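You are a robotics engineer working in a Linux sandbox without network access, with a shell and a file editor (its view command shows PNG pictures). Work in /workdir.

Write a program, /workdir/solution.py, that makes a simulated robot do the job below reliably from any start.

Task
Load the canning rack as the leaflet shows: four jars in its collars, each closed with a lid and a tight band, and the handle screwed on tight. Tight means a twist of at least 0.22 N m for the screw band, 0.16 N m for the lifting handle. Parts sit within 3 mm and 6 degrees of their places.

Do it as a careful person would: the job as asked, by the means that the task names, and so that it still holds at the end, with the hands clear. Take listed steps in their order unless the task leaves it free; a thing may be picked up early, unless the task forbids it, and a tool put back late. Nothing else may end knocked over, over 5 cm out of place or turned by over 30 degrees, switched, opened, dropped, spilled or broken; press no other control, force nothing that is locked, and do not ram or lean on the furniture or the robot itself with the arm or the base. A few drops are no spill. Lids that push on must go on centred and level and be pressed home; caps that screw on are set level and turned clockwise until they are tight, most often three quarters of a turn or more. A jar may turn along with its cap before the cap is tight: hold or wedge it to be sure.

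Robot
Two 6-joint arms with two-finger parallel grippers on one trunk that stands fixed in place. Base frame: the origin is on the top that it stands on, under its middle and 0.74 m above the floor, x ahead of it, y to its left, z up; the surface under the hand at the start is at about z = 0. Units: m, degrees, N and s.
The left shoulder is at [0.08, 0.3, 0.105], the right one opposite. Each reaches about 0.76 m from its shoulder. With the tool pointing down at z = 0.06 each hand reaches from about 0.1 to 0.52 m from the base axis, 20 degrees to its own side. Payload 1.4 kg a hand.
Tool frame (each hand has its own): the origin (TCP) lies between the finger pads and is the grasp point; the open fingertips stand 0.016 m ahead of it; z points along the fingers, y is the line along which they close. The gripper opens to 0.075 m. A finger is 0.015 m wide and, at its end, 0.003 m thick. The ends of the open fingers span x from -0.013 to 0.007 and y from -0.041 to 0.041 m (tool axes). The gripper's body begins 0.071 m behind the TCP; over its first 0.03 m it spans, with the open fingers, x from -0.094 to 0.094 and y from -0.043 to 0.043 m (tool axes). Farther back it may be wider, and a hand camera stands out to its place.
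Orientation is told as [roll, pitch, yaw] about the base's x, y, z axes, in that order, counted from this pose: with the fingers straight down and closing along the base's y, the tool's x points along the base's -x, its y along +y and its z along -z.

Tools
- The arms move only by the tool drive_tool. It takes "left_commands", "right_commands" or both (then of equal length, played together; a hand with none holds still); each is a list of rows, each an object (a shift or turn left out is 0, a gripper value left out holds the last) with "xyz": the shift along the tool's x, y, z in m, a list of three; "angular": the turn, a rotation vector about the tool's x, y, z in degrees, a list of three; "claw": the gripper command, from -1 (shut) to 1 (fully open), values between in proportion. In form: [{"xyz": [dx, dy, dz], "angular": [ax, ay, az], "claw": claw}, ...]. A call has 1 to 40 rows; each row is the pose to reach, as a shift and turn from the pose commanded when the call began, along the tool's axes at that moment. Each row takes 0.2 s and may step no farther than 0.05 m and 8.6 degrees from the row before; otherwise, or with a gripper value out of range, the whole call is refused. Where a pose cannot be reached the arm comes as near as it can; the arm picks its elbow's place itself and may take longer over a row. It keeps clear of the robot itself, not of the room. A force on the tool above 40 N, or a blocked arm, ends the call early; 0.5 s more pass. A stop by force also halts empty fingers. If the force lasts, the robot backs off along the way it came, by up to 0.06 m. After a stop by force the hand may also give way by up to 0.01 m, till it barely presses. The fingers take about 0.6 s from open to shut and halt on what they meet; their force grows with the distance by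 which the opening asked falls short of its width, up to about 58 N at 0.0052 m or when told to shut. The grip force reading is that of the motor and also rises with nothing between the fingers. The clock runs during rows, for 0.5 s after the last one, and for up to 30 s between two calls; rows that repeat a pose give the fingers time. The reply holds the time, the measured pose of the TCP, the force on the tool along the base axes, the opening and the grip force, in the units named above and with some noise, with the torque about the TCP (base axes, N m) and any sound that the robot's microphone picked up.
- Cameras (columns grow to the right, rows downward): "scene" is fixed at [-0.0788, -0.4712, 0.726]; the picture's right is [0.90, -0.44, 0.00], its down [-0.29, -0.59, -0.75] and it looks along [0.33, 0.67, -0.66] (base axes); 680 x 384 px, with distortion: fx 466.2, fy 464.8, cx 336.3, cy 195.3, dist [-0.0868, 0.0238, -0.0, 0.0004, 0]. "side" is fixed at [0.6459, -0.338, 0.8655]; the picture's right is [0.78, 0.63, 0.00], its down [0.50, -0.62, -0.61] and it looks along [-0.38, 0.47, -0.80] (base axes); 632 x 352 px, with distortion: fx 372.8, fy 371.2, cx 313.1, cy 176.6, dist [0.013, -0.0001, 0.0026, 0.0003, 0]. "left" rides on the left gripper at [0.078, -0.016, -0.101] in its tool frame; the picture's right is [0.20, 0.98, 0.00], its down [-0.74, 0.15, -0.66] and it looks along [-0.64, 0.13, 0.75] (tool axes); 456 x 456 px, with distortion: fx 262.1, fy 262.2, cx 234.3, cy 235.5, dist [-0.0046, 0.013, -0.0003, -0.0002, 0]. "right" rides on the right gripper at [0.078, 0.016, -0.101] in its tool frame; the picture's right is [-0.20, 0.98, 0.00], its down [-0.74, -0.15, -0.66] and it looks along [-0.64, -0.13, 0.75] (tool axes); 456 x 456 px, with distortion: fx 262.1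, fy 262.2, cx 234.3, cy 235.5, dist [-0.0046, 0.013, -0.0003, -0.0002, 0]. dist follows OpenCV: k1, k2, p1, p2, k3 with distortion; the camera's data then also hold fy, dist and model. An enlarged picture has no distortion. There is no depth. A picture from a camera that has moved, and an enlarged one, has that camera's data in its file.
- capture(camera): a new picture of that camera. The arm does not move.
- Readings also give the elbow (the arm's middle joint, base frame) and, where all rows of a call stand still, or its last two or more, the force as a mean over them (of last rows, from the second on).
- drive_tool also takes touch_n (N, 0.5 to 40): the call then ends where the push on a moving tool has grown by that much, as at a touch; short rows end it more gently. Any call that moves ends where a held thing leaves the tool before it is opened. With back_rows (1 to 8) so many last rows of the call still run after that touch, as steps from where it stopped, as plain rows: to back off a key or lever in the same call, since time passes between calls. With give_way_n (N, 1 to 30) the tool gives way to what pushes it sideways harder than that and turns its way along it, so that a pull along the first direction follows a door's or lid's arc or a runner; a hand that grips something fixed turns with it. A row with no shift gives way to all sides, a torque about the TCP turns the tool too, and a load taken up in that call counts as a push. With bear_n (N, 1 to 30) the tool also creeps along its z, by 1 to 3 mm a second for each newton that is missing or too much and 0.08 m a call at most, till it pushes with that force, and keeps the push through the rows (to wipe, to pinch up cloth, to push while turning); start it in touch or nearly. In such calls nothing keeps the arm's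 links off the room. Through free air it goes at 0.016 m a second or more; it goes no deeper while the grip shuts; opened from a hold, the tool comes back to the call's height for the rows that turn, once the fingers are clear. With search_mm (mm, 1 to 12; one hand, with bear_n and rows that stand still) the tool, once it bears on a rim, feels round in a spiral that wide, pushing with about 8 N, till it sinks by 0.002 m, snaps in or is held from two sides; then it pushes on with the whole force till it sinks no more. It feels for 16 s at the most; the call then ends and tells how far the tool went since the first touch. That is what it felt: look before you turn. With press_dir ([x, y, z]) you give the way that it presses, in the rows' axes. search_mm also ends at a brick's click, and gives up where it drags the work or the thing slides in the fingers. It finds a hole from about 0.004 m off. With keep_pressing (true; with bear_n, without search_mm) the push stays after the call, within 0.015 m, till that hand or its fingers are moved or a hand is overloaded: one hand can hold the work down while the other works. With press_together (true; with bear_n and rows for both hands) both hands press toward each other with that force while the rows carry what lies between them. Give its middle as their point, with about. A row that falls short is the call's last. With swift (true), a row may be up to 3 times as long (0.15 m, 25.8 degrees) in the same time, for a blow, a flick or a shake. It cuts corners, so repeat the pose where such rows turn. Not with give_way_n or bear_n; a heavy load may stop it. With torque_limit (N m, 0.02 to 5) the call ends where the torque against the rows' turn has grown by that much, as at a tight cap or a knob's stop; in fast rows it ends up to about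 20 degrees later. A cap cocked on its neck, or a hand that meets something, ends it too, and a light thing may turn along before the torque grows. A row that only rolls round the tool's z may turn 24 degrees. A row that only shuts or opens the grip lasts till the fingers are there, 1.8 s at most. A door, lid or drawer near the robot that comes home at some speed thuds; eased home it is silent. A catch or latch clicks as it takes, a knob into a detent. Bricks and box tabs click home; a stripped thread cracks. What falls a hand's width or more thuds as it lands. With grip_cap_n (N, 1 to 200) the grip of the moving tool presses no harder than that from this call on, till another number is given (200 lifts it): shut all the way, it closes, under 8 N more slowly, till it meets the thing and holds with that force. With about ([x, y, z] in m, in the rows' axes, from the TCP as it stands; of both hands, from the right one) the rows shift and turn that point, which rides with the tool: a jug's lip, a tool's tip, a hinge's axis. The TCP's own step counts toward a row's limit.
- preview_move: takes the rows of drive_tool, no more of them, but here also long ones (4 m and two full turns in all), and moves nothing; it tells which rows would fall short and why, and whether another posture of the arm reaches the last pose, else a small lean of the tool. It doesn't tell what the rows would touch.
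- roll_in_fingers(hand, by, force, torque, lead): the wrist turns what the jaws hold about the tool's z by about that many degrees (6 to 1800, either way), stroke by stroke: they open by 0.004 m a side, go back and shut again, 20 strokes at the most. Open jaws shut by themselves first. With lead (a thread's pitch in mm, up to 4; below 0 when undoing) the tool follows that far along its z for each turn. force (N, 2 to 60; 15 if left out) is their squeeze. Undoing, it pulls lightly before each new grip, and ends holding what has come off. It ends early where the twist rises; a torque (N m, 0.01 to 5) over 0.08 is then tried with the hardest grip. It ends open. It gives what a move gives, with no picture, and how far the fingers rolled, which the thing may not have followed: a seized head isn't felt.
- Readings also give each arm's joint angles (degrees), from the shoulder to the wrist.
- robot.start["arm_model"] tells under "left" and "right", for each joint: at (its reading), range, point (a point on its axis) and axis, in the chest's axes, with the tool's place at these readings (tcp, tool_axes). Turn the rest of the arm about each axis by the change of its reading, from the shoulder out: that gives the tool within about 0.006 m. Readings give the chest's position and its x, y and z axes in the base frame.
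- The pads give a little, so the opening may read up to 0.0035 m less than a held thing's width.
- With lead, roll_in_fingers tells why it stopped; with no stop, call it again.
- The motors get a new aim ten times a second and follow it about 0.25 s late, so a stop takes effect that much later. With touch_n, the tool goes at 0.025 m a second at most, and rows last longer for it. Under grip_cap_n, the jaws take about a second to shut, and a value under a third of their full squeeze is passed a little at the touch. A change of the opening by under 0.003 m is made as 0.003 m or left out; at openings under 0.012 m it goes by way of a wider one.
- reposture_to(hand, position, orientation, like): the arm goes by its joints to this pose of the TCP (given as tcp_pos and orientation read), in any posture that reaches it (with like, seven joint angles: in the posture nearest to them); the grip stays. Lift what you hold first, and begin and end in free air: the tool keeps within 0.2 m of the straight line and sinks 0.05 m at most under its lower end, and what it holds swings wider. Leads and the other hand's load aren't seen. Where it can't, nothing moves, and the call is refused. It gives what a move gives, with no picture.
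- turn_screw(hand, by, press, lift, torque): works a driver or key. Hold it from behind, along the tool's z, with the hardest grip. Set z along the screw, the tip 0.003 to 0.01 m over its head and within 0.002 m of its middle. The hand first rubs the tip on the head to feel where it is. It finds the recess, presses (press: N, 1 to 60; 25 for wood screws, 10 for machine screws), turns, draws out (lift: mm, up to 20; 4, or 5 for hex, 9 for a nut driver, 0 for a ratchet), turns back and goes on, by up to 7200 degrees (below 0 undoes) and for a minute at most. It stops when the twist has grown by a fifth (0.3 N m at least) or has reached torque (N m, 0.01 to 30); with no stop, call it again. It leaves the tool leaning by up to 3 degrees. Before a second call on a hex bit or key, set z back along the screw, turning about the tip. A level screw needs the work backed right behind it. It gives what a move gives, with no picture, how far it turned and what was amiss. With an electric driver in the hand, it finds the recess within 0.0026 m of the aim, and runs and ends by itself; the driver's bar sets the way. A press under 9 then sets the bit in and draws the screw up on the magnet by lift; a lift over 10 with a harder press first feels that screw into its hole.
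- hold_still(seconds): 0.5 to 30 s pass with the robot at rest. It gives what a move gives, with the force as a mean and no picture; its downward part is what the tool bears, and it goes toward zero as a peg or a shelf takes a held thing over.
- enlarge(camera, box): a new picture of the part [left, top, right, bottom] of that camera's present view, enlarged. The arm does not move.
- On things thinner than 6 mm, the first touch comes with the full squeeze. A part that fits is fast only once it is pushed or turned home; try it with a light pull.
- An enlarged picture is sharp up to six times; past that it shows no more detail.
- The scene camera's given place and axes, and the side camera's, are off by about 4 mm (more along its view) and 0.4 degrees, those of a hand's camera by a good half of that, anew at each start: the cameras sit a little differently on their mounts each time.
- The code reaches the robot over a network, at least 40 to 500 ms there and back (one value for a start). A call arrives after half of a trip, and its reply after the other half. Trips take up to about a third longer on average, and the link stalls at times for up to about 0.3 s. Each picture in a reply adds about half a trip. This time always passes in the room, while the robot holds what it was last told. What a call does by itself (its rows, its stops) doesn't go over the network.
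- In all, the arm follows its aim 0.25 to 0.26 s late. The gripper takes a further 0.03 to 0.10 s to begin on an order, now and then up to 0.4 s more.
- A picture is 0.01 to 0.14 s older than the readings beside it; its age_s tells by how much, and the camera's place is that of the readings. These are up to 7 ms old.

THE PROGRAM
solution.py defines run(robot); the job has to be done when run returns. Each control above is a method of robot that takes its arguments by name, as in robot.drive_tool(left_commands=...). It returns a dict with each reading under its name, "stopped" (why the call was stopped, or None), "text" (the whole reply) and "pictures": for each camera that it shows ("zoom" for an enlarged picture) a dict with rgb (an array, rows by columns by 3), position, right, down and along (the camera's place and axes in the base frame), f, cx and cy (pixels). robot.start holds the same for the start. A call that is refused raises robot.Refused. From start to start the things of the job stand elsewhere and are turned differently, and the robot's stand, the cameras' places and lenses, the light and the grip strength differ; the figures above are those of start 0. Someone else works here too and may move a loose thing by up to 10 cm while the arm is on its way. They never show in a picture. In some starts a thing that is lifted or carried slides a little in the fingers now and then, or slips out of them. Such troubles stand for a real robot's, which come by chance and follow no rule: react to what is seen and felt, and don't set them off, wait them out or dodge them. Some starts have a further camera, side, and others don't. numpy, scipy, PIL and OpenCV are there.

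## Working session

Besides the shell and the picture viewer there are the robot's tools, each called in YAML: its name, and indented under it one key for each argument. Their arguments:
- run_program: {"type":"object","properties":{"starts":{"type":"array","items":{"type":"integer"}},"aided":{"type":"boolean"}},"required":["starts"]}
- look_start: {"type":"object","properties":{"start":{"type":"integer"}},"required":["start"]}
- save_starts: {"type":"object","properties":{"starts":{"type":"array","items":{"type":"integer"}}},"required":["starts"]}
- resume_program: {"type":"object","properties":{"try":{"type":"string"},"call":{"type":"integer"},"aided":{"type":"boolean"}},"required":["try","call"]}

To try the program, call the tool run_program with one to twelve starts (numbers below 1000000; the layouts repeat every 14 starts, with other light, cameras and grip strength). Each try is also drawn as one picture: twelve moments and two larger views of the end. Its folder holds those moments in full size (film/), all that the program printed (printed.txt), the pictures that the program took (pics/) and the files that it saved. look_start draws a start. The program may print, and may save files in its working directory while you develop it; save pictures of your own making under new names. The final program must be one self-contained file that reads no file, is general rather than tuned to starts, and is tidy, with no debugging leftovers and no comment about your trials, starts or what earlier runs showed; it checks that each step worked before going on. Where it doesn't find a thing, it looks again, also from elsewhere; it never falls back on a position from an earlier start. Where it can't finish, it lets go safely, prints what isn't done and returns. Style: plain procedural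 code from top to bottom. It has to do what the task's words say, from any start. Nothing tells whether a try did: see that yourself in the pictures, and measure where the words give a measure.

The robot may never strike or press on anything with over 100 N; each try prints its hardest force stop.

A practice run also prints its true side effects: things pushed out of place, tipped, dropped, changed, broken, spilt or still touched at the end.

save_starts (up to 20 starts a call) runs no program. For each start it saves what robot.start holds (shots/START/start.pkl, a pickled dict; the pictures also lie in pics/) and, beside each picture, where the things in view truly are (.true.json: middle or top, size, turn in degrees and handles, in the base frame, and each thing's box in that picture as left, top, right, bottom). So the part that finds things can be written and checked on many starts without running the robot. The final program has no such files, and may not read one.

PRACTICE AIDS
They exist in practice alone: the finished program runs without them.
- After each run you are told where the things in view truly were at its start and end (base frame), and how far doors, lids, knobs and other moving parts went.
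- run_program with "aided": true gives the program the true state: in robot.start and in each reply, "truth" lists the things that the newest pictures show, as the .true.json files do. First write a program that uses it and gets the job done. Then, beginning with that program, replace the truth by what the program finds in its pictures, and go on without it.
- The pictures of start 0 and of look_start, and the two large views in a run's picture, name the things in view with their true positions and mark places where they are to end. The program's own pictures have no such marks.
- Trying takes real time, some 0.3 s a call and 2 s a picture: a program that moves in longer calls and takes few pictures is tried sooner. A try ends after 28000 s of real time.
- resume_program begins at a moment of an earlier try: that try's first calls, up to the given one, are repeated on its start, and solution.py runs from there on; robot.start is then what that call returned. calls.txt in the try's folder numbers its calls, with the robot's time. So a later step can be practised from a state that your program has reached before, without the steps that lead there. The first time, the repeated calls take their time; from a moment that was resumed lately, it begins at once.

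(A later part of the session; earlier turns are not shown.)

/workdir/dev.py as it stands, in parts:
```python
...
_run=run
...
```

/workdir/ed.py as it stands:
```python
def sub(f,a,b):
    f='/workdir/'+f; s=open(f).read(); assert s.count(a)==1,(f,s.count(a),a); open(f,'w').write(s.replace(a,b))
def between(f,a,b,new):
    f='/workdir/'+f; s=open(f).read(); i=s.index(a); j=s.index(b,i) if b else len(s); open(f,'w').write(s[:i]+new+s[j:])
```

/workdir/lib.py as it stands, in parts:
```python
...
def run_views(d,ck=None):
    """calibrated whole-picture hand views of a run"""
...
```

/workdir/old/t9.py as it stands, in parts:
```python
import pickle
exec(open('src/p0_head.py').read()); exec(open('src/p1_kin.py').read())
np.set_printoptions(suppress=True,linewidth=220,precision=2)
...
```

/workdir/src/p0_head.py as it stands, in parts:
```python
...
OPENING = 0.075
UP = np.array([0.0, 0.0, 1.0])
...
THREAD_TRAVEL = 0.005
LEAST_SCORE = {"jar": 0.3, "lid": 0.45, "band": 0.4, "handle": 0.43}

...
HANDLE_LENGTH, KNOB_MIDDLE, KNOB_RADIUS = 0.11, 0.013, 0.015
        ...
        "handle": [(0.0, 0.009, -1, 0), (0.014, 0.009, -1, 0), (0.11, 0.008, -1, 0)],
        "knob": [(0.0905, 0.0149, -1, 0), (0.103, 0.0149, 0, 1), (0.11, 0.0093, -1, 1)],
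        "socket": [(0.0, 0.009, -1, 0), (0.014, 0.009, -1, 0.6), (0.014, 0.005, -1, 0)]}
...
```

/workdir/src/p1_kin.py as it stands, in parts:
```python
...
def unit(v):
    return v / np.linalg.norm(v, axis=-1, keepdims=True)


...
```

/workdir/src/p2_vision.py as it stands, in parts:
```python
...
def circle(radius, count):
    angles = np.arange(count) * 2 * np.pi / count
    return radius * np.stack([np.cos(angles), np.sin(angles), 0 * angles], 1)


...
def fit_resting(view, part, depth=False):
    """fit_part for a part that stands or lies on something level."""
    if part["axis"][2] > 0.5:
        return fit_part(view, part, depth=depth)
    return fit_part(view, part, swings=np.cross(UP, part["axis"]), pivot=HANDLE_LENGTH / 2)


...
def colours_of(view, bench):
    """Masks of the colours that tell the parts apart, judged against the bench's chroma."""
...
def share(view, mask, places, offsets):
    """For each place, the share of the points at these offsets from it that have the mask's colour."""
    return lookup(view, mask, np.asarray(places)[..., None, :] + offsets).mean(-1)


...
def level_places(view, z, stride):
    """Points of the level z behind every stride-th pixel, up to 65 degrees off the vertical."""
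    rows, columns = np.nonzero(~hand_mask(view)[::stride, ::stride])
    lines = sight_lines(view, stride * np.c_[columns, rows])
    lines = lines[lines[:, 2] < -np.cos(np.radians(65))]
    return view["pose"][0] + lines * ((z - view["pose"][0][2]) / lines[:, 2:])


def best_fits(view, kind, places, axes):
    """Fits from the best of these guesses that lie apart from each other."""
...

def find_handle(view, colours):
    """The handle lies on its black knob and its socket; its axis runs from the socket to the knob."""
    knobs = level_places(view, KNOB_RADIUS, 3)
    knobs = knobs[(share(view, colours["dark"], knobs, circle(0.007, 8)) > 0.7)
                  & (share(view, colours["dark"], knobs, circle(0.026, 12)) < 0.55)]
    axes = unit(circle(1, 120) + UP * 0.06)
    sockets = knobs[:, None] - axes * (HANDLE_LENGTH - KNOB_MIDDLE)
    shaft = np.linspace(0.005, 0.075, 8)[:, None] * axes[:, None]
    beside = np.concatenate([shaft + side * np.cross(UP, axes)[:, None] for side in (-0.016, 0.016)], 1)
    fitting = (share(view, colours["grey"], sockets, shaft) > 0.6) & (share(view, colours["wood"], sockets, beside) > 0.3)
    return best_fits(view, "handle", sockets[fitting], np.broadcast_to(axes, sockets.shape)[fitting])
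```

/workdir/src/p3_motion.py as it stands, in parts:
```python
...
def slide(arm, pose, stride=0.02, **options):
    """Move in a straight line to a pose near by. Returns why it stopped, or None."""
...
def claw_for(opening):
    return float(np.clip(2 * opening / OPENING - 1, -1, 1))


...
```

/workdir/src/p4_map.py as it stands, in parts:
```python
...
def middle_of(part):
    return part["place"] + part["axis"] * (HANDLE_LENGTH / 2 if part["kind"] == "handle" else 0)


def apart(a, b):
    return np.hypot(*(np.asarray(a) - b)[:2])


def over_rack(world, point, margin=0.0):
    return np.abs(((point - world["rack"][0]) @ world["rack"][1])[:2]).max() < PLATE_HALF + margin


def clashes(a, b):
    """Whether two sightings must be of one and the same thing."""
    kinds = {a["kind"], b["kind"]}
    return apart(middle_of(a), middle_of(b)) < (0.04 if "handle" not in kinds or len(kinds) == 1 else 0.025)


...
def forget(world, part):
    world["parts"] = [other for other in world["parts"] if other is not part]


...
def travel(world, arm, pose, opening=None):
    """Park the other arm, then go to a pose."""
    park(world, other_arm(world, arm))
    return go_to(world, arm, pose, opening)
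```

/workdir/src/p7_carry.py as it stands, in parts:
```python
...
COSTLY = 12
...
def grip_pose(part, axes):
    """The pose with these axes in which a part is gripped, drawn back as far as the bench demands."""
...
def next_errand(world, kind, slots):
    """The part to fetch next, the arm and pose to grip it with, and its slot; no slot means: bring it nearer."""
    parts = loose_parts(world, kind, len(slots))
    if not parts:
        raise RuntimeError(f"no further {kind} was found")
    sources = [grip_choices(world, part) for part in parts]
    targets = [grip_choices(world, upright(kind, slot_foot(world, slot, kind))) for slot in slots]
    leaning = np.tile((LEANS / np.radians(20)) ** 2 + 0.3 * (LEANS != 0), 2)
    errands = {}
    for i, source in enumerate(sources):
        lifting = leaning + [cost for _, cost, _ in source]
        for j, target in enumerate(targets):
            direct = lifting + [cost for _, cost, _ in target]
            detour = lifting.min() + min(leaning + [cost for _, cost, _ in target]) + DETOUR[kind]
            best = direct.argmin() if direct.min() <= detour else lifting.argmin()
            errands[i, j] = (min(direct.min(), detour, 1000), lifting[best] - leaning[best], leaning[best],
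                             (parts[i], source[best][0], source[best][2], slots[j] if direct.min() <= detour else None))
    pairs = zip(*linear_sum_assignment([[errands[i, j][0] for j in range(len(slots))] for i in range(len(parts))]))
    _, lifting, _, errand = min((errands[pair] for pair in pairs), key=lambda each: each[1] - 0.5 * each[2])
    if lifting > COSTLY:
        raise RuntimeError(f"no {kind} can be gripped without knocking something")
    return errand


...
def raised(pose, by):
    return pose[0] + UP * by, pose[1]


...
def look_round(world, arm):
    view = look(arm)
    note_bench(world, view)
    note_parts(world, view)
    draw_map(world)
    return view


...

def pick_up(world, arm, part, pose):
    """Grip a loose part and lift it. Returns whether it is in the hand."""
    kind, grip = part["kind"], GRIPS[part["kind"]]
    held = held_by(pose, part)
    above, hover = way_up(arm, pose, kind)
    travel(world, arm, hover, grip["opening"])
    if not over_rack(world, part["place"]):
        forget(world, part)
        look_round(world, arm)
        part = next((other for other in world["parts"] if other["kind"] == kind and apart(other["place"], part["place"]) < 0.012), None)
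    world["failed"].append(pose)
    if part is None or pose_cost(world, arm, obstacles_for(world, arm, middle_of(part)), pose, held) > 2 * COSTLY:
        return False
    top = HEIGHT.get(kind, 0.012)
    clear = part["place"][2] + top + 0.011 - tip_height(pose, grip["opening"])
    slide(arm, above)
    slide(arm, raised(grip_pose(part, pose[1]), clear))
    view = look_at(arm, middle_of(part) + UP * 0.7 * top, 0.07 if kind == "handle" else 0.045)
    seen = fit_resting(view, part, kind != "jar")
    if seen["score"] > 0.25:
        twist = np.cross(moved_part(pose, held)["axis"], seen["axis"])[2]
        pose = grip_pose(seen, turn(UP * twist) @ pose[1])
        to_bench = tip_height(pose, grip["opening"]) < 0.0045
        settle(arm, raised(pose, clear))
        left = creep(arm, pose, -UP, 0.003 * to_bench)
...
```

```bash
cd /workdir && cat src/p8_screw.py; cat t46.py; cat ed.py; cat fits.py
```

```text
# ---------------------------------------------------------------- screwing

# For each thread: the grip, the opening between strokes, the TCP's height over the part's foot, and the pitch.
THREADS = {"band": {"grip": "band", "opening": 0.068, "height": 0.0135, "pitch": 0.004},
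           "handle": {"grip": "knob", "opening": 0.046, "height": 0.098, "pitch": 0.00125}}


def turning_range(world, arm, centre, opening):
    """The yaws from and to which the upright hand can turn clockwise about a point in one stroke."""
    obstacles, balls = obstacles_for(world, arm, centre, parked=True), hand_balls(arm["hand"], opening)
    yaws = bearing(arm["hand"], centre)[0] + np.radians(np.arange(130, -131, -5))
    good = []
    for yaw in yaws:
        q = joints_for(arm, (centre, tool_axes(yaw)))
        near, _, links = gaps(world, obstacles, arm_balls(arm, q, balls)) if joint_room(q) > 0.06 else (-1, 0, -1)
        good.append(near > 0.004 and links > 0)
    labels, count = ndimage.label(good)
    run = yaws[labels == 1 + np.argmax(np.bincount(labels)[1:])] if count else yaws[:1]
    return run[0], run[-1]


def turner_for(world, centre, opening):
    """The arm with the longest stroke about a point, and that stroke's first and last yaw."""
    arm, first, last = max(((arm, *turning_range(world, arm, centre, opening)) for arm in world["arms"].values()),
                           key=lambda choice: choice[1] - choice[2] - bearing(choice[0]["hand"], centre)[1])
    if first - last < np.radians(35):
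        raise RuntimeError("no hand has room to turn at the rack")
    return arm, first, last


def yaw_now(arm):
    """The hand's yaw, counted so that it does not jump within the wrist's range."""
    position, axes = tcp_pose(arm)
    direction = bearing(arm["hand"], position)[0]
    return direction + wrap(np.arctan2(-axes[0, 1], axes[1, 1]) - direction)


def turn_about(arm, centre, yaw, step=7.0, **options):
    """Turn the hand about the vertical through centre to this yaw. Returns why it stopped, or None."""
    start, (position, axes) = read_pose(arm["reply"], arm["hand"]), tcp_pose(arm)
    angle = yaw - yaw_now(arm)
    spins = [turn(UP * each) for each in np.linspace(0, angle, min(int(abs(np.degrees(angle)) / step) + 2, 41))[1:]]
    poses = [(centre + spin @ (position - centre), spin @ axes) for spin in spins]
    return drive(arm, [row_to(start, forward(arm["hand"], joints_for(arm, pose))) for pose in poses], **options)


def pushing(arm, pose, force):
    """The pose to command so that the soft joints, held at this pose, push with that force."""
    q = joints_for(arm, pose)
    tip = forward(arm["hand"], q)[0]
    torques = np.array([(forward(arm["hand"], q + 1e-5 * joint)[0] - tip) @ force / 1e-5 for joint in np.eye(6)])
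    return forward(arm["hand"], q + torques / JOINT_STIFFNESS)


def wedge_and_turn(arm, angle):
    """Turn the gripped band while its jar is pressed down and wedged sideways in the collar.

    Returns the greatest twist that was felt.
    """
    position, axes = tcp_pose(arm)

    def command(spin, side):
        turned = turn(-UP * spin) @ axes
        return pushing(arm, (position, turned), turned[:, 0] * side)

    drive(arm, [{}] * 6, bear_n=30)
    stages = [(0, 0)] + [(spin, 5) for spin in np.linspace(0, angle, 5)] + [(angle, 0)]
    twists = []
    for before, after in zip(stages, stages[1:]):
        rows = [row_to(command(*before), command(*stage)) for stage in np.linspace(before, after, 6)[1:]]
        if drive(arm, rows, bear_n=30 if after[1] else 15):
            break
        twists.append(reading(arm, "moment")[2])
    drive(arm, [{}] * 6, bear_n=2)
    return max(twists, default=0)


def straddle(world, kind, foot_of):
    """Bring an open hand down round a part that was set on its thread; foot_of() tells where that is.

    Returns the arm, the first and last yaw of its stroke, and the part as seen.
    """
    thread = THREADS[kind]
    for _ in range(3):
        arm, first, last = turner_for(world, foot_of() + UP * thread["height"], thread["opening"])
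        above, hover = way_up(arm, (foot_of() + UP * thread["height"], tool_axes(first)), kind)
        travel(world, arm, hover, thread["opening"])
        seen = sight_on_thread(arm, upright(kind, foot_of()), False)
        if seen["score"] > 0.3:
            slide(arm, above or hover)
            lower(arm, (seen["place"] + UP * (thread["height"] + 0.002), tool_axes(first)), 0.025)
            return arm, first, last, seen
        find_rack_again(world, arm)
    raise RuntimeError(f"the {kind} is not to be seen on its thread")


def sight_on_thread(arm, part, depth):
    view = look_at(arm, part["place"] + UP * 0.9 * THREADS[part["kind"]]["height"], 0.045)
    if part["kind"] == "band":
        return fit_part(view, part, depth=depth)
    return fit_knob(view, part, np.eye(3)[:2], depth)


def screw_down(arm, first, last, part, turned=0.0):
    """Run a part down its thread stroke by stroke, tighten it, and leave it."""
    kind, thread = part["kind"], THREADS[part["kind"]]
    needed = 2 * np.pi * THREAD_TRAVEL / thread["pitch"] + np.radians(80)
    stopped, tight = None, False
    for _ in range(int(2 * needed / (first - last)) + 6):
        part = sight_on_thread(arm, part, True)
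        height = part["place"][2] - SEAT[kind]
        if part["score"] < 0.25:
            break
        settle(arm, (part["place"] + UP * (thread["height"] + 0.002 - 0.6 * np.clip(height, 0, THREAD_TRAVEL)), tool_axes(first)))
        seated = height < 0.0025 and (turned > needed or bool(stopped))
        set_fingers(arm, 0, grip_cap_n=200 if seated else 25)
        if not holds(arm, thread["grip"]):
            break
        start = yaw_now(arm)
        if seated and kind == "band":
            tight = wedge_and_turn(arm, min(first - last, np.radians(48))) > 0.15
        else:
            drive(arm, [{}] * 3, bear_n=12)
            if kind == "band":
                turn_about(arm, part["place"], max(last, first - max(needed + 0.2 - turned, 2)), bear_n=12)
            elif seated:
                tight = bool(turn_about(arm, part["place"], max(last, first - np.radians(80)), 2.5, bear_n=12, torque_limit=0.28))
            else:
                stopped = turn_about(arm, part["place"], last, bear_n=12, torque_limit=0.16)
        stroke = start - yaw_now(arm)
        turned += stroke
        set_fingers(arm, thread["opening"])
        if tight:
            break
        turn_about(arm, part["place"], first, 7.8)
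        part["place"] = at_height(part["place"], SEAT[kind] + max(height - stroke / (2 * np.pi) * thread["pitch"], 0))
    set_fingers(arm, thread["opening"])
    rise(arm, kind)
    if not tight:
        raise RuntimeError(f"the {kind} would not screw down tight")


def screw_band(world, slot):
    screw_down(*straddle(world, "band", lambda: set_down_place(world, slot, "band")))
    world["tight"].add(slot)


# ---------------------------------------------------------------- the handle

KNOB_IN_HAND = np.array([-0.003, 0.0, GRIPS["knob"]["ahead"]])


def knob_grip(handle, toward):
    """The pose whose fingers lie along the handle and hold its knob, with the camera on the side toward."""
    y = unit(np.cross(-handle["axis"], toward))
    axes = np.stack([np.cross(y, -handle["axis"]), y, -handle["axis"]], 1)
    return handle["place"] + handle["axis"] * GRIPS["knob"]["height"] - axes @ KNOB_IN_HAND, axes


def knob_grips(held):
    """The other hand's grips on the knob that keep clear of the hand on the shaft, in that hand's frame."""
    giving, taking = (np.concatenate([hand_balls(hand, GRIPS[grip]["opening"]) for hand in HANDS]) for grip in ("handle", "knob"))
    grips = [knob_grip(held, knob_grip(held, -UP)[1] @ turn(UP * spin)[:, 0]) for spin in np.radians([0, 35, -35, 70, -70])]
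    return [grip for grip in grips if ball_gap(giving, np.c_[grip[0] + taking[:, :3] @ grip[1].T, taking[:, 3]]) > 0.008]


def shaft_grip(world, arm, handle):
    """The least cost of gripping the lying handle by its shaft, and the pose for that."""
    obstacles = obstacles_for(world, arm, middle_of(handle), parked=True)
    along = unit(handle["axis"] * [1, 1, 0])
    fingers = hand_balls(arm["hand"], GRIPS["handle"]["width"])
    choices = [(np.inf, None)]
    for way, lean, tilt in product((0, 180), (0, 12, -12, 24, -24, 34), (0, 10, -10, 20, -20)):
        axes = turn(along * np.radians(tilt)) @ tool_axes(np.arctan2(along[1], along[0]) + np.radians(way), np.radians(lean))
        pose = grip_pose(handle, axes)
        held = held_by(pose, handle)
        if ball_gap(fingers, part_balls(held)[[0, -1]]) > 0 and knob_grips(held):
            choices.append((pose_cost(world, arm, obstacles, pose, held) + (lean / 25) ** 2 + (tilt / 14) ** 2, pose))
    return min(choices, key=lambda choice: choice[0])


def backed(pose, by):
    return pose[0] - by * pose[1][:, 2], pose[1]


def meeting(world, giver, taker):
    """The two hands' poses for passing the handle, where both arms have the most room."""
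    plain, grips = knob_grip(giver["held"], -UP), knob_grips(giver["held"])
    balls = hand_balls(taker["hand"], GRIPS["knob"]["opening"])
    choices = []
    for x, y, z, heading, lean, twist in product((0.22, 0.3, 0.38), (-0.07, 0, 0.07), (0.2, 0.26), (30, 55, 80, 105),
                                                 (35, 55, 75, 95), range(60, 301, 30)):
        axes = tool_axes(-SIDE[taker["hand"]] * np.radians(heading), np.radians(lean)) @ turn(UP * np.radians(twist))
        pose = compose((np.array([x, y, z]), axes), invert(plain))
        room = joint_room(joints_for(giver, pose))
        for grip in grips * bool(room > 0.1):
            choices.append((min(room, joint_room(joints_for(taker, compose(pose, grip)))), pose, compose(pose, grip)))
    obstacles = [obstacles_for(world, arm, parked=True) for arm in (giver, taker)]

    def cost(choice):
        joints = [[joints_for(arm, backed(pose, by)) for by in (0, 0.06)] for arm, pose in zip((giver, taker), choice[1:])]
        giving, taking = arm_balls(giver, joints[0][0], tool_balls(giver)), arm_balls(taker, joints[1][0], balls)
        links = min(ball_gap(giving[-9:], taking), ball_gap(giving, taking[-9:]))
        lowest = min((each[:-8, 2] - each[:-8, 3]).min() for each in (giving, taking))
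        return (crowding(world, obstacles[0], giving) + crowding(world, obstacles[1], taking) + 100 * max(0.03 - links, 0)
                + 100 * max(0.1 - lowest, 0) + 10 * max(0.4 - min(map(joint_room, joints[0] + joints[1])), 0))

    best = min(sorted(choices, key=lambda choice: -choice[0])[:80], key=cost, default=None)
    if best is None or cost(best) > 6:
        raise RuntimeError("the hands have no room to pass the handle")
    return best[1:]


def hand_over(world, giver, taker):
    """Pass the handle from the hand that holds its shaft to the other, which takes its knob."""
    poses = meeting(world, giver, taker)
    travel(world, giver, poses[0])
    for _ in range(3):
        if not holds(giver):
            let_slip(world, giver)
            return False
        handle = moved_part(tcp_pose(giver), giver["held"])
        pose = knob_grip(handle, poses[1][1][:, 0])
        go_to(world, taker, backed(pose, 0.06), GRIPS["knob"]["opening"])
        slide(taker, backed(pose, 0.035))
        seen = fit_knob(look_at(taker, handle["place"] + 0.095 * handle["axis"], 0.045), handle, pose[1].T[:2])
        handle = seen if seen["score"] > 0.25 else handle
        pose = knob_grip(handle, pose[1][:, 0])
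        settle(taker, backed(pose, 0.035))
        if creep(taker, pose, pose[1][:, 2], 0) < 0.006:
            settle(taker, pose, 0.001, 2)
            set_fingers(taker, 0, grip_cap_n=GRIPS["knob"]["force"])
        if holds(taker, "knob"):
            giver["held"], taker["held"] = None, {**held_by(pose, handle, "knob"), "level": TOOL_DOWN}
            set_fingers(giver, 0.04)
            slide(giver, backed(tcp_pose(giver), 0.06))
            return True
        set_fingers(taker, GRIPS["knob"]["opening"])
        slide(taker, backed(pose, 0.06))
    set_aside(world, giver, giver)
    return False


def with_socket_at(arm, point, yaw):
    """The most upright pose that the arm reaches with the held handle's socket at a point, or None."""
    axes = turn(np.cross(tool_axes(yaw) @ arm["held"]["axis"], UP)) @ tool_axes(yaw)
    direction = bearing(arm["hand"], point)[0]
    leaning = [turn(lean * np.array([np.sin(direction), -np.cos(direction), 0])) @ axes for lean in np.radians(np.arange(0, 31, 2))]
    return next((pose for pose in ((point - each @ arm["held"]["place"], each) for each in leaning) if reaches(arm, pose, 0.05)), None)


def way_to_stud(arm, stud, yaws):
    """The poses down to the stud at the first of these yaws that allows them all, the last one upright."""
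    for yaw in yaws:
        way = [with_socket_at(arm, at_height(stud, z), yaw) for z in (0.088, 0.075, 0.06, 0.045, 0.03, SEAT["handle"] + THREAD_TRAVEL)]
        if all(way) and (way[-2][1] @ arm["held"]["axis"])[2] > 0.999:
            return way, yaw
    raise RuntimeError("the stud is out of reach")


def sits_on_stud(world, arm, pose):
    """Whether the held handle has sunk to this pose and its socket is seen right over the stud."""
    view = look_at(arm, world["rack"][0], 0.045)
    track_stud(world, view)
    seat = at_height(world["rack"][0], SEAT["handle"] + THREAD_TRAVEL)
    places = level_grid(seat, 0.01, 0.0005).reshape(-1, 3)
    scores = outline_score({**view, "held": None}, "socket", places, UP, 1.5)
    return tcp_pose(arm)[0][2] < pose[0][2] + 0.004 and scores.max() > 0.25 and apart(places[scores.argmax()], seat) < 0.0018


def put_on_stud(world, arm, first, last):
    """Set the handle, held by its knob, on the stud. Returns whether it sits there."""
    for _ in range(4):
        way, yaw = way_to_stud(arm, world["rack"][0], np.arange(first, last + 0.5, -0.2))
        if travel(world, arm, way[0]) or not holds(arm):
            break
        measure_held(arm)
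        if not track_rack(world, look(arm)):
            find_rack_again(world, arm)
            continue
        way, yaw = way_to_stud(arm, world["rack"][0], np.arange(yaw, last + 0.5, -0.2))
        follow(arm, [joints_for(arm, pose) for pose in way[:4]], 0.012)
        measure_held(arm)
        track_stud(world, look_at(arm, world["rack"][0], 0.045))
        way, yaw = way_to_stud(arm, world["rack"][0], np.arange(yaw, last + 0.5, -0.2))
        lower(arm, way[-1], 0.012)
        if holds(arm) and sits_on_stud(world, arm, way[-1]):
            return True
        if holds(arm) and feel_home(arm, way[-1]) < 0.004 and sits_on_stud(world, arm, way[-1]):
            return True
        follow(arm, [joints_for(arm, pose) for pose in [raised(tcp_pose(arm), 0.015)] + way[-3::-1]], 0.015)
    if holds(arm):
        set_aside(world, arm, other_arm(world, arm))
    else:
        let_slip(world, arm)
    return False


def mount_handle(world):
    """Do the next thing that brings the handle on to the stud and makes it tight."""
    thread = THREADS["handle"]
    if world["handle_on"]:
        screw_down(*straddle(world, "handle", lambda: at_height(world["rack"][0], SEAT["handle"] + THREAD_TRAVEL / 2)))
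        world["tight"].add("handle")
        return
    handles = loose_parts(world, "handle", 1)
    if not handles:
        raise RuntimeError("the handle was not found")
    grips = {hand: shaft_grip(world, arm, handles[0]) for hand, arm in world["arms"].items()}
    plans = []
    for taker in world["arms"].values():
        first, last = turning_range(world, taker, at_height(world["rack"][0], SEAT["handle"] + 0.104), thread["opening"])
        slowness = 8 / (first - last) if first - last > 1 else np.inf
        plans += [(grips[arm["hand"]][0] + slowness + DETOUR["handle"] * (arm is taker), arm, taker, first, last)
                  for arm in world["arms"].values()]
    cost, arm, taker, first, last = min(plans, key=lambda plan: plan[0])
    if cost > 2 * COSTLY:
        raise RuntimeError("the handle or the stud is out of reach")
    if not pick_up(world, arm, handles[0], grips[arm["hand"]][1]):
        return
    if arm is taker:
        set_aside(world, arm, other_arm(world, arm))
    elif hand_over(world, arm, taker) and put_on_stud(world, taker, first, last):
        handle = upright("handle", moved_part(tcp_pose(taker), taker["held"])["place"])
        world["handle_on"], start = True, yaw_now(taker)
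        drive(taker, [{}] * 3, bear_n=8)
        turn_about(taker, handle["place"], last, bear_n=8, torque_limit=0.16)
        taker["held"], turned = None, start - yaw_now(taker)
        set_fingers(taker, thread["opening"])
        turn_about(taker, handle["place"], first, 7.8)
        screw_down(taker, first, last, handle, turned)
        world["tight"].add("handle")
from lib import *
LAY=pickle.load(open('layouts.pkl','rb'))
import multiprocessing as mp
LEAST_SCORE['handle']=0.25
def feats(v,col,p):
    a=p['axis']; shaft=np.linspace(0.005,0.075,8)[:,None]*a; side=np.cross(UP,a)
    knob=p['place']+a*0.097
    return [p['score'],min(share(v,col['wood'],p['place'],shaft+s*side*0.015) for s in(-1,1)),share(v,col['wood'],knob,circle(0.026,12)),share(v,col['dark'],p['place'],shaft),share(v,col['grey'],p['place'],shaft),np.linalg.norm(knob-v['pose'][0])]
def job(a):
    out=[]
    if isinstance(a,str):
        D=load(a); V=D['views']+D['close']; ch={h:bench_chroma([v for v in D['views'] if v['hand']==h]) for h in HANDS}
        cs=[x['c'] for v in V for x in v['truth'] if 'lifting' in x['name']]
        if not cs: return []
    else:
        d,n=a; w,D,V=run_views(d); t=[t for t in LAY[n] if 'lifting' in t['name']][0]; cs=[D['T'][0]+D['T'][1]@np.array(t['centre'])]; ch=w['chroma']; V=V[2:]
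    for v in V:
        col=colours_of(v,ch[v['hand']])
        for p in find_handle(v,col):
            e=min(np.linalg.norm(middle_of(p)-c) for c in cs); out.append([e<0.014]+feats(v,col,p))
    return out
with mp.Pool(2) as P: R=P.map(job,[('035_start8',8),('035_start2',2),('035_start10',10),('035_start0',0),('035_start1',1),('035_start4',4)]+FILES)
pickle.dump(R,open('tmp/hf.pkl','wb'))
def sub(f,a,b):
    f='/workdir/'+f; s=open(f).read(); assert s.count(a)==1,(f,s.count(a),a); open(f,'w').write(s.replace(a,b))
def between(f,a,b,new):
    f='/workdir/'+f; s=open(f).read(); i=s.index(a); j=s.index(b,i) if b else len(s); open(f,'w').write(s[:i]+new+s[j:])
# usage: fits.py out.png kind run_dir... [--calls a,b]
import sys; from lib import *
out,kind=sys.argv[1:3]; ims=[]
for d in sys.argv[3:]:
    d,_,cs=d.partition(':'); cs=[int(c) for c in cs.split(',') if c]
    for f in sorted(glob.glob(f'runs/{d}/views/*_fit.pkl')):
        n=int(f.split('/')[-1][:4])
        if cs and n not in cs: continue
        v=pickle.load(open(f,'rb')); p=v['part']
        if kind!='any' and p['kind']!=kind: continue
        im=bgr(v); s=420/im.shape[0]; im=cv2.resize(im,None,fx=s,fy=s,interpolation=cv2.INTER_CUBIC)
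        pts,_=outline(p['kind'],p['place'],p['axis'],v['pose'][0])
        for u in (project(v,pts)+0.5)*s-0.5: cv2.circle(im,tuple(int(x*16) for x in u),20,(0,255,0),-1,cv2.LINE_AA,4)
        ims.append(label(im,f"{n} {p['kind']} {p['score']:.2f}"))
cv2.imwrite(out,tile(ims,min(3,len(ims))))
```

```bash
cd /workdir && cat > e1.py <<'EOF'
from ed import *
between('src/p2_vision.py','def find_handle(view, colours):',None,'''def colours_along(view, colours, sockets, axes):
    """For lying handles: the shares of grey and of dark along the shaft, and of bench on either side of it."""
    shaft = np.linspace(0.005, 0.075, 8)[:, None] * axes[..., None, :]
    aside = 0.015 * np.cross(UP, axes)[..., None, :]
    return [share(view, colours[name], sockets, shaft + side * aside)
            for name, side in (("grey", 0), ("dark", 0), ("wood", -1), ("wood", 1))]


def find_handle(view, colours):
    """The handle lies on its black knob and its socket; its axis runs from the socket to the knob."""
    knobs = level_places(view, KNOB_RADIUS, 3)
    knobs = knobs[(share(view, colours["dark"], knobs, circle(0.007, 8)) > 0.7)
                  & (share(view, colours["dark"], knobs, circle(0.026, 12)) < 0.55)]
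    axes = unit(circle(1, 120) + UP * 0.06)
    sockets = knobs[:, None] - axes * (HANDLE_LENGTH - KNOB_MIDDLE)
    grey, _, *sides = colours_along(view, colours, sockets, axes)
    fitting = (grey > 0.6) & (np.add(*sides) > 0.6)
    found = []
    for handle in best_fits(view, "handle", sockets[fitting], np.broadcast_to(axes, sockets.shape)[fitting]):
        _, dark, *sides = colours_along(view, colours, handle["place"], handle["axis"])
        if handle["score"] > 0.55 or (dark < 0.3 and min(sides) > 0.2):
            found.append(handle)
    return found
''')
sub('src/p0_head.py','"handle": 0.43}','"handle": 0.33}')
sub('src/p0_head.py','(0.0905, 0.0149, -1, 0), (0.103, 0.0149, 0, 1)','(0.0905, 0.0147, -1, 0), (0.103, 0.0147, 0, 1)')
sub('src/p7_carry.py','''def pick_up(world, arm, part, pose):''','''def seen_again(world, arm, part):
    """A loose part as a new look from here has it, or None if it is no longer in its place."""
    forget(world, part)
    view = look_round(world, arm)
    seen = next((other for other in world["parts"] if clashes(part, other)), None) or fit_resting(view, part)
    same = seen["kind"] == part["kind"] and apart(seen["place"], part["place"]) < 0.012
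    return seen if same and seen["score"] > 0.28 else None


def pick_up(world, arm, part, pose):''')
sub('src/p7_carry.py','''    travel(world, arm, hover, grip["opening"])
    if not over_rack(world, part["place"]):
        forget(world, part)
        look_round(world, arm)
        part = next((other for other in world["parts"] if other["kind"] == kind and apart(other["place"], part["place"]) < 0.012), None)
''','''    travel(world, arm, hover, OPENING)
    if not over_rack(world, part["place"]):
        part = seen_again(world, arm, part)
''')
sub('src/p7_carry.py','''    slide(arm, above)
    slide(arm, raised(grip_pose(part, pose[1]), clear))''','''    slide(arm, above, claw=claw_for(grip["opening"]))
    slide(arm, raised(grip_pose(part, pose[1]), clear))''')
sub('src/p7_carry.py','''    if lifting > COSTLY:
        raise''','''    if lifting > COSTLY:
        forget(world, errand[0])
        raise''')
sub('src/p8_screw.py','''    if cost > 2 * COSTLY:
        raise RuntimeError("the handle or''','''    if cost > 2 * COSTLY:
        forget(world, handles[0])
        raise RuntimeError("the handle or''')
EOF
python3 e1.py && cp exp.py exp_handle.py && cat > exp.py <<'EOF'
def main(robot):
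    _run(robot)
EOF
./mk.sh exp.py && cat lib.py | head -60 && python3 - <<'EOF'
import sys; sys.path.insert(0,'/workdir')
from lib import *
for d in ['035_start8','035_start2','035_start10']:
    w,D,V=run_views(d)
    out=[]
    for v in V:
        for p in find_handle(v,colours_of(v,w['chroma'][v['hand']])): out.append((np.round(middle_of(p)[:2]*1000).tolist(),round(p['score'],2)))
    print(d,out)
EOF
```

```text
import glob,pickle,json,sys
for f in sorted(glob.glob('/workdir/src/p*.py')): exec(open(f).read())
np.set_printoptions(suppress=True,linewidth=200,precision=3)
def bgr(v,s=1):
    im=np.ascontiguousarray(np.clip(v['rgb'],0,255).astype(np.uint8)[...,::-1])
    return cv2.resize(im,None,fx=s,fy=s,interpolation=cv2.INTER_CUBIC) if s!=1 else im
def draw(im,v,pts,col=(0,255,0),s=1,closed=False,t=1):
    u=(project(v,np.asarray(pts,float))+0.5)*s-0.5
    cv2.polylines(im,[np.round(u*16).astype(np.int32)],closed,col,t,cv2.LINE_AA,4)
def tile(ims,cols):
    h=max(i.shape[0] for i in ims); w=max(i.shape[1] for i in ims); rows=(len(ims)+cols-1)//cols
    out=np.zeros((rows*h,cols*w,3),np.uint8)
    for k,i in enumerate(ims): out[k//cols*h:k//cols*h+i.shape[0],k%cols*w:k%cols*w+i.shape[1]]=i
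    return out
def label(im,s,p=(3,14),col=(0,255,255)): cv2.putText(im,s,p,0,0.45,col,1,cv2.LINE_AA); return im
def load(f):
    """survey data with calibrated poses and truth mapped into the calibrated frame"""
    D=pickle.load(open(f,'rb')); C=pickle.load(open('/workdir/tmp/cal.pkl','rb'))
    if f in C: D.update(C[f])
    else:
        t=D['rack_truth']; r=D['rack']; R=turn(UP*wrap(4*(np.arctan2(r[1][1,0],r[1][0,0])-np.radians(t['yaw'])))/4); D['T']=(r[0]-R@at_height(t['centre'],0),R)
    R=D['T'][1]
    for v in D['views']+D['close']:
        h=v['hand']; e=D['errors'][h]; v['rgb']=v['rgb'].astype(np.float32); v['raw']=v['pose']; v.setdefault('held',None); v.setdefault('opening',0.075)
        v['pose']=compose(true_pose(h,e,v['read']),camera_mount(h,e))
        for x in v['truth']: x['c']=D['T'][0]+R@np.array(x['centre'])
        if 'aim' in v:
            c=[x for x in v['truth'] if x['name']==v['tag']]
            v['it']=min(c,key=lambda x:np.linalg.norm(np.array(x['centre'])-v['aim'])) if c else None
    return D
FILES=list(pickle.load(open('/workdir/tmp/cal.pkl','rb')))
def run_views(d,ck=None):
    """calibrated whole-picture hand views of a run"""
    from PIL import Image
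    f=sorted(glob.glob(f'/workdir/runs/{d}/ckpt/*.pkl'),key=lambda f:int(f.split('/')[-1][:-4]))[0]
    w,D=pickle.load(open(f,'rb')); out=[]
    for f in sorted(glob.glob(f'/workdir/runs/{d}/pics/*_left.png')+glob.glob(f'/workdir/runs/{d}/pics/*_right.png'),key=lambda f:int(f.split('/')[-1].split('_')[0])):
        h=f.split('_')[-1][:-4]; j=json.load(open(f[:-3]+'json')); j['rgb']=np.array(Image.open(f).convert('RGB'))
        v=fixed_view(j); read=compose(v['pose'],invert(camera_mount(h,np.zeros(17)))); e=w['arms'][h]['errors']
        v.update(pose=compose(true_pose(h,e,read),camera_mount(h,e)),hand=h,read=read,opening=0.075,held=None,name=d+':'+f.split('/')[-1][:-4]); out.append(v)
    return w,D,out
035_start8 [([378.0, -167.0], np.float64(0.37)), ([381.0, -172.0], np.float64(0.36)), ([379.0, -169.0], np.float64(0.69)), ([374.0, -165.0], np.float64(0.38)), ([378.0, -168.0], np.float64(0.53))]
035_start2 [([339.0, -161.0], np.float64(0.48)), ([329.0, -158.0], np.float64(0.33)), ([342.0, -160.0], np.float64(0.44)), ([342.0, -163.0], np.float64(0.4)), ([344.0, -163.0], np.float64(0.43)), ([345.0, -162.0], np.float64(0.42)), ([343.0, -162.0], np.float64(0.4)), ([283.0, -106.0], np.float64(0.35)), ([340.0, -162.0], np.float64(0.37)), ([342.0, -163.0], np.float64(0.37)), ([350.0, -169.0], np.float64(0.36)), ([331.0, -158.0], np.float64(0.34)), ([343.0, -162.0], np.float64(0.5)), ([343.0, -163.0], np.float64(0.45)), ([341.0, -160.0], np.float64(0.53)), ([341.0, -163.0], np.float64(0.54)), ([343.0, -162.0], np.float64(0.52))]
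035_start10 [([286.0, -749.0], np.float64(0.37)), ([289.0, -751.0], np.float64(0.6)), ([289.0, -753.0], np.float64(0.56)), ([288.0, -751.0], np.float64(0.45)), ([290.0, -753.0], np.float64(0.49)), ([290.0, -752.0], np.float64(0.61)), ([288.0, -750.0], np.float64(0.5)), ([290.0, -754.0], np.float64(0.44)), ([289.0, -751.0], np.float64(0.58))]
```

run_program:
  starts: [6,7,9,11]
  aided: true

```text
start 6: the program ran to its end; ended at 2117 s after 1318 calls; force stops 5, the hardest at 54 N; side effects: none; picture: runs/036_start6/film.png
truly, at the start (base frame, m): canning rack middle [0.347, 0.112, 0.012], turned -89.0 degrees; currant jelly jar middle [0.203, 0.251, 0.032], turned 93.0 degrees; sealing lid middle [0.247, 0.426, 0.026], turned -80.0 degrees; currant jelly jar middle [0.122, 0.082, 0.032], turned 41.0 degrees; sealing lid middle [0.261, 0.343, 0.026], turned -80.0 degrees; currant jelly jar middle [0.139, -0.058, 0.032], turned -115.0 degrees; sealing lid middle [0.278, -0.165, 0.026], turned -102.0 degrees; currant jelly jar middle [0.215, 0.038, 0.032], turned -93.0 degrees; sealing lid middle [0.261, -0.247, 0.026], turned -102.0 degrees; lifting handle middle [0.457, -0.243, 0.012], turned -3.0 degrees; screw band middle [0.16, 0.548, 0.007], turned -120.0 degrees; screw band middle [0.352, 0.347, 0.007], turned 60.0 degrees; screw band middle [0.403, -0.163, 0.007], turned -52.0 degrees; screw band middle [0.065, -0.166, 0.007], turned 0.0 degrees; lid stand middle [0.27, -0.206, 0.012], turned -102.0 degrees; handle stand middle [0.44, -0.065, 0.011], turned -90.0 degrees
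truly, at the end (base frame, m): canning rack middle [0.347, 0.11, 0.012], turned -90.0 degrees; currant jelly jar middle [0.184, 0.025, 0.032], turned -27.0 degrees; sealing lid middle [0.394, 0.062, 0.067], turned -43.0 degrees; currant jelly jar middle [0.301, 0.155, 0.036], turned -109.0 degrees; sealing lid middle [0.301, 0.156, 0.067], turned 42.0 degrees; currant jelly jar middle [0.394, 0.155, 0.036], turned 56.0 degrees; sealing lid middle [0.393, 0.156, 0.067], turned 123.0 degrees; currant jelly jar middle [0.394, 0.063, 0.036], turned 9.0 degrees; sealing lid middle [0.184, 0.026, 0.064], turned -170.0 degrees; lifting handle middle [0.457, -0.243, 0.012], turned -3.0 degrees; screw band middle [0.394, 0.155, 0.064], turned 155.0 degrees; screw band middle [0.301, 0.155, 0.064], turned 91.0 degrees; screw band middle [0.394, 0.063, 0.064], turned 82.0 degrees; screw band middle [0.184, 0.025, 0.065], turned 69.0 degrees; lid stand middle [0.254, 0.384, 0.012], turned -80.0 degrees; lid stand middle [0.27, -0.206, 0.012], turned -102.0 degrees
Not finished, as no band can be gripped without knocking something. Still to be fitted: band, handle.

start 7: the program ran to its end; ended at 1928 s after 1243 calls; force stops 0; side effects: none; picture: runs/036_start7/film.png
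truly, at the start (base frame, m): canning rack middle [0.315, 0.121, 0.012], turned -91.0 degrees; currant jelly jar middle [0.3, 0.281, 0.032], turned -11.0 degrees; sealing lid middle [0.267, 0.481, 0.026], turned -85.0 degrees; currant jelly jar middle [0.391, 0.355, 0.032], turned 49.0 degrees; sealing lid middle [0.274, 0.397, 0.026], turned -85.0 degrees; currant jelly jar middle [0.133, 0.189, 0.032], turned 107.0 degrees; sealing lid middle [0.316, -0.213, 0.026], turned -113.0 degrees; currant jelly jar middle [0.46, 0.023, 0.032], turned -144.0 degrees; sealing lid middle [0.283, -0.291, 0.026], turned -113.0 degrees; lifting handle middle [0.179, -0.195, 0.012], turned -137.0 degrees; screw band middle [0.382, 0.471, 0.007], turned -113.0 degrees; screw band middle [0.172, 0.313, 0.007], turned 96.0 degrees; screw band middle [0.346, -0.058, 0.007], turned -89.0 degrees; screw band middle [0.46, -0.152, 0.007], turned -4.0 degrees; lid stand middle [0.299, -0.252, 0.012], turned -113.0 degrees; enamel canning pot middle [0.585, -0.4, 0.083], turned -90.0 degrees
truly, at the end (base frame, m): canning rack middle [0.308, 0.121, 0.012], turned -89.0 degrees; currant jelly jar middle [0.353, 0.167, 0.036], turned -76.0 degrees; sealing lid middle [0.267, 0.481, 0.026], turned -85.0 degrees; currant jelly jar middle [0.362, 0.303, 0.028], turned 155.0 degrees; sealing lid middle [0.274, 0.397, 0.026], turned -85.0 degrees; currant jelly jar middle [0.263, 0.075, 0.036], turned 85.0 degrees; sealing lid middle [0.316, -0.213, 0.026], turned -113.0 degrees; currant jelly jar middle [0.261, 0.167, 0.036], turned -72.0 degrees; sealing lid middle [0.283, -0.291, 0.026], turned -113.0 degrees; lifting handle middle [0.179, -0.195, 0.012], turned -137.0 degrees;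 screw band middle [0.382, 0.471, 0.007], turned -113.0 degrees; screw band middle [0.172, 0.313, 0.007], turned 96.0 degrees; screw band middle [0.346, -0.058, 0.007], turned -89.0 degrees; screw band middle [0.46, -0.152, 0.007], turned -4.0 degrees; lid stand middle [0.27, 0.439, 0.012], turned -85.0 degrees; lid stand middle [0.299, -0.252, 0.012], turned -113.0 degrees
Not finished, as no further jar was found. Still to be fitted: jar, lid, lid, lid, lid, band, band, band, band, handle.

start 9: the program ran to its end; ended at 1514 s after 748 calls; force stops 0; side effects: none; picture: runs/036_start9/film.png
truly, at the start (base frame, m): canning rack middle [0.289, 0.293, 0.012], turned 96.0 degrees; currant jelly jar middle [0.064, 0.44, 0.032], turned 97.0 degrees; sealing lid middle [0.225, 0.556, 0.026], turned -109.0 degrees; currant jelly jar middle [0.362, 0.475, 0.032], turned -163.0 degrees; sealing lid middle [0.198, 0.476, 0.026], turned -109.0 degrees; currant jelly jar middle [0.251, 0.144, 0.032], turned 96.0 degrees; sealing lid middle [0.263, 0.057, 0.026], turned -96.0 degrees; currant jelly jar middle [0.44, 0.177, 0.032], turned 59.0 degrees; sealing lid middle [0.254, -0.027, 0.026], turned -96.0 degrees; lifting handle middle [0.427, 0.272, 0.012], turned -162.0 degrees; screw band middle [0.362, 0.711, 0.007], turned 137.0 degrees; screw band middle [0.372, 0.582, 0.007], turned 122.0 degrees; screw band middle [0.385, -0.018, 0.007], turned 129.0 degrees; screw band middle [0.138, 0.205, 0.007], turned 33.0 degrees; enamel canning pot middle [0.585, -0.25, 0.083], turned -90.0 degrees; canning leaflet middle [0.629, 0.292, 0.133], turned -89.0 degrees
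truly, at the end (base frame, m): canning rack middle [0.288, 0.291, 0.012], turned 96.0 degrees; currant jelly jar middle [0.247, 0.241, 0.036], turned 133.0 degrees; sealing lid middle [0.248, 0.241, 0.067], turned -19.0 degrees; currant jelly jar middle [0.339, 0.25, 0.036], turned -25.0 degrees; sealing lid middle [0.238, 0.332, 0.067], turned -15.0 degrees; currant jelly jar middle [0.237, 0.332, 0.036], turned -72.0 degrees; sealing lid middle [0.338, 0.25, 0.067], turned 123.0 degrees; currant jelly jar middle [0.33, 0.342, 0.036], turned 19.0 degrees; sealing lid middle [0.33, 0.342, 0.067], turned 134.0 degrees; lifting handle middle [0.288, 0.291, 0.067], turned 44.0 degrees; screw band middle [0.33, 0.342, 0.064], turned -172.0 degrees; screw band middle [0.339, 0.25, 0.064], turned -128.0 degrees; screw band middle [0.247, 0.241, 0.064], turned -21.0 degrees; screw band middle [0.237, 0.332, 0.064], turned 73.0 degrees; lid stand middle [0.212, 0.516, 0.012], turned -109.0 degrees; lid stand middle [0.259, 0.015, 0.012], turned -96.0 degrees
The rack is loaded: four jars with lids and tight bands, and the handle is tight.

start 11: the program ran to its end; ended at 1756 s after 1015 calls; force stops 0; side effects: none; picture: runs/036_start11/film.png
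truly, at the start (base frame, m): canning rack middle [0.281, 0.201, 0.012], turned -80.0 degrees; currant jelly jar middle [0.302, 0.391, 0.032], turned -7.0 degrees; sealing lid middle [0.278, 0.575, 0.026], turned -88.0 degrees; currant jelly jar middle [0.51, 0.457, 0.032], turned 10.0 degrees; sealing lid middle [0.282, 0.491, 0.026], turned -88.0 degrees; currant jelly jar middle [0.438, -0.075, 0.032], turned -77.0 degrees; sealing lid middle [0.259, 0.04, 0.026], turned -78.0 degrees; currant jelly jar middle [0.455, 0.152, 0.032], turned 17.0 degrees; sealing lid middle [0.277, -0.042, 0.026], turned -78.0 degrees; lifting handle middle [0.427, 0.366, 0.012], turned 107.0 degrees; screw band middle [0.4, 0.516, 0.007], turned 71.0 degrees; screw band middle [0.126, 0.438, 0.007], turned 164.0 degrees; screw band middle [0.094, 0.05, 0.007], turned 121.0 degrees; screw band middle [0.313, -0.236, 0.007], turned 160.0 degrees; enamel canning pot middle [0.585, -0.3, 0.083], turned -90.0 degrees; canning leaflet middle [0.629, 0.135, 0.133], turned -95.0 degrees
truly, at the end (base frame, m): canning rack middle [0.277, 0.192, 0.012], turned -82.0 degrees; currant jelly jar middle [0.329, 0.153, 0.036], turned -134.0 degrees; sealing lid middle [0.225, 0.229, 0.067], turned 43.0 degrees; currant jelly jar middle [0.316, 0.244, 0.036], turned 14.0 degrees; sealing lid middle [0.329, 0.153, 0.067], turned 135.0 degrees; currant jelly jar middle [0.237, 0.139, 0.036], turned -107.0 degrees; sealing lid middle [0.238, 0.139, 0.067], turned 91.0 degrees; currant jelly jar middle [0.225, 0.23, 0.036], turned -59.0 degrees; sealing lid middle [0.316, 0.245, 0.067], turned 20.0 degrees; lifting handle middle [0.277, 0.192, 0.067], turned -51.0 degrees; screw band middle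 [0.225, 0.23, 0.064], turned 129.0 degrees; screw band middle [0.316, 0.244, 0.064], turned -4.0 degrees; screw band middle [0.237, 0.139, 0.064], turned 165.0 degrees; screw band middle [0.329, 0.153, 0.064], turned 154.0 degrees; lid stand middle [0.28, 0.533, 0.012], turned -88.0 degrees; enamel canning pot middle [0.585, -0.3, 0.083], turned -90.0 degrees
The rack is loaded: four jars with lids and tight bands, and the handle is tight.
```

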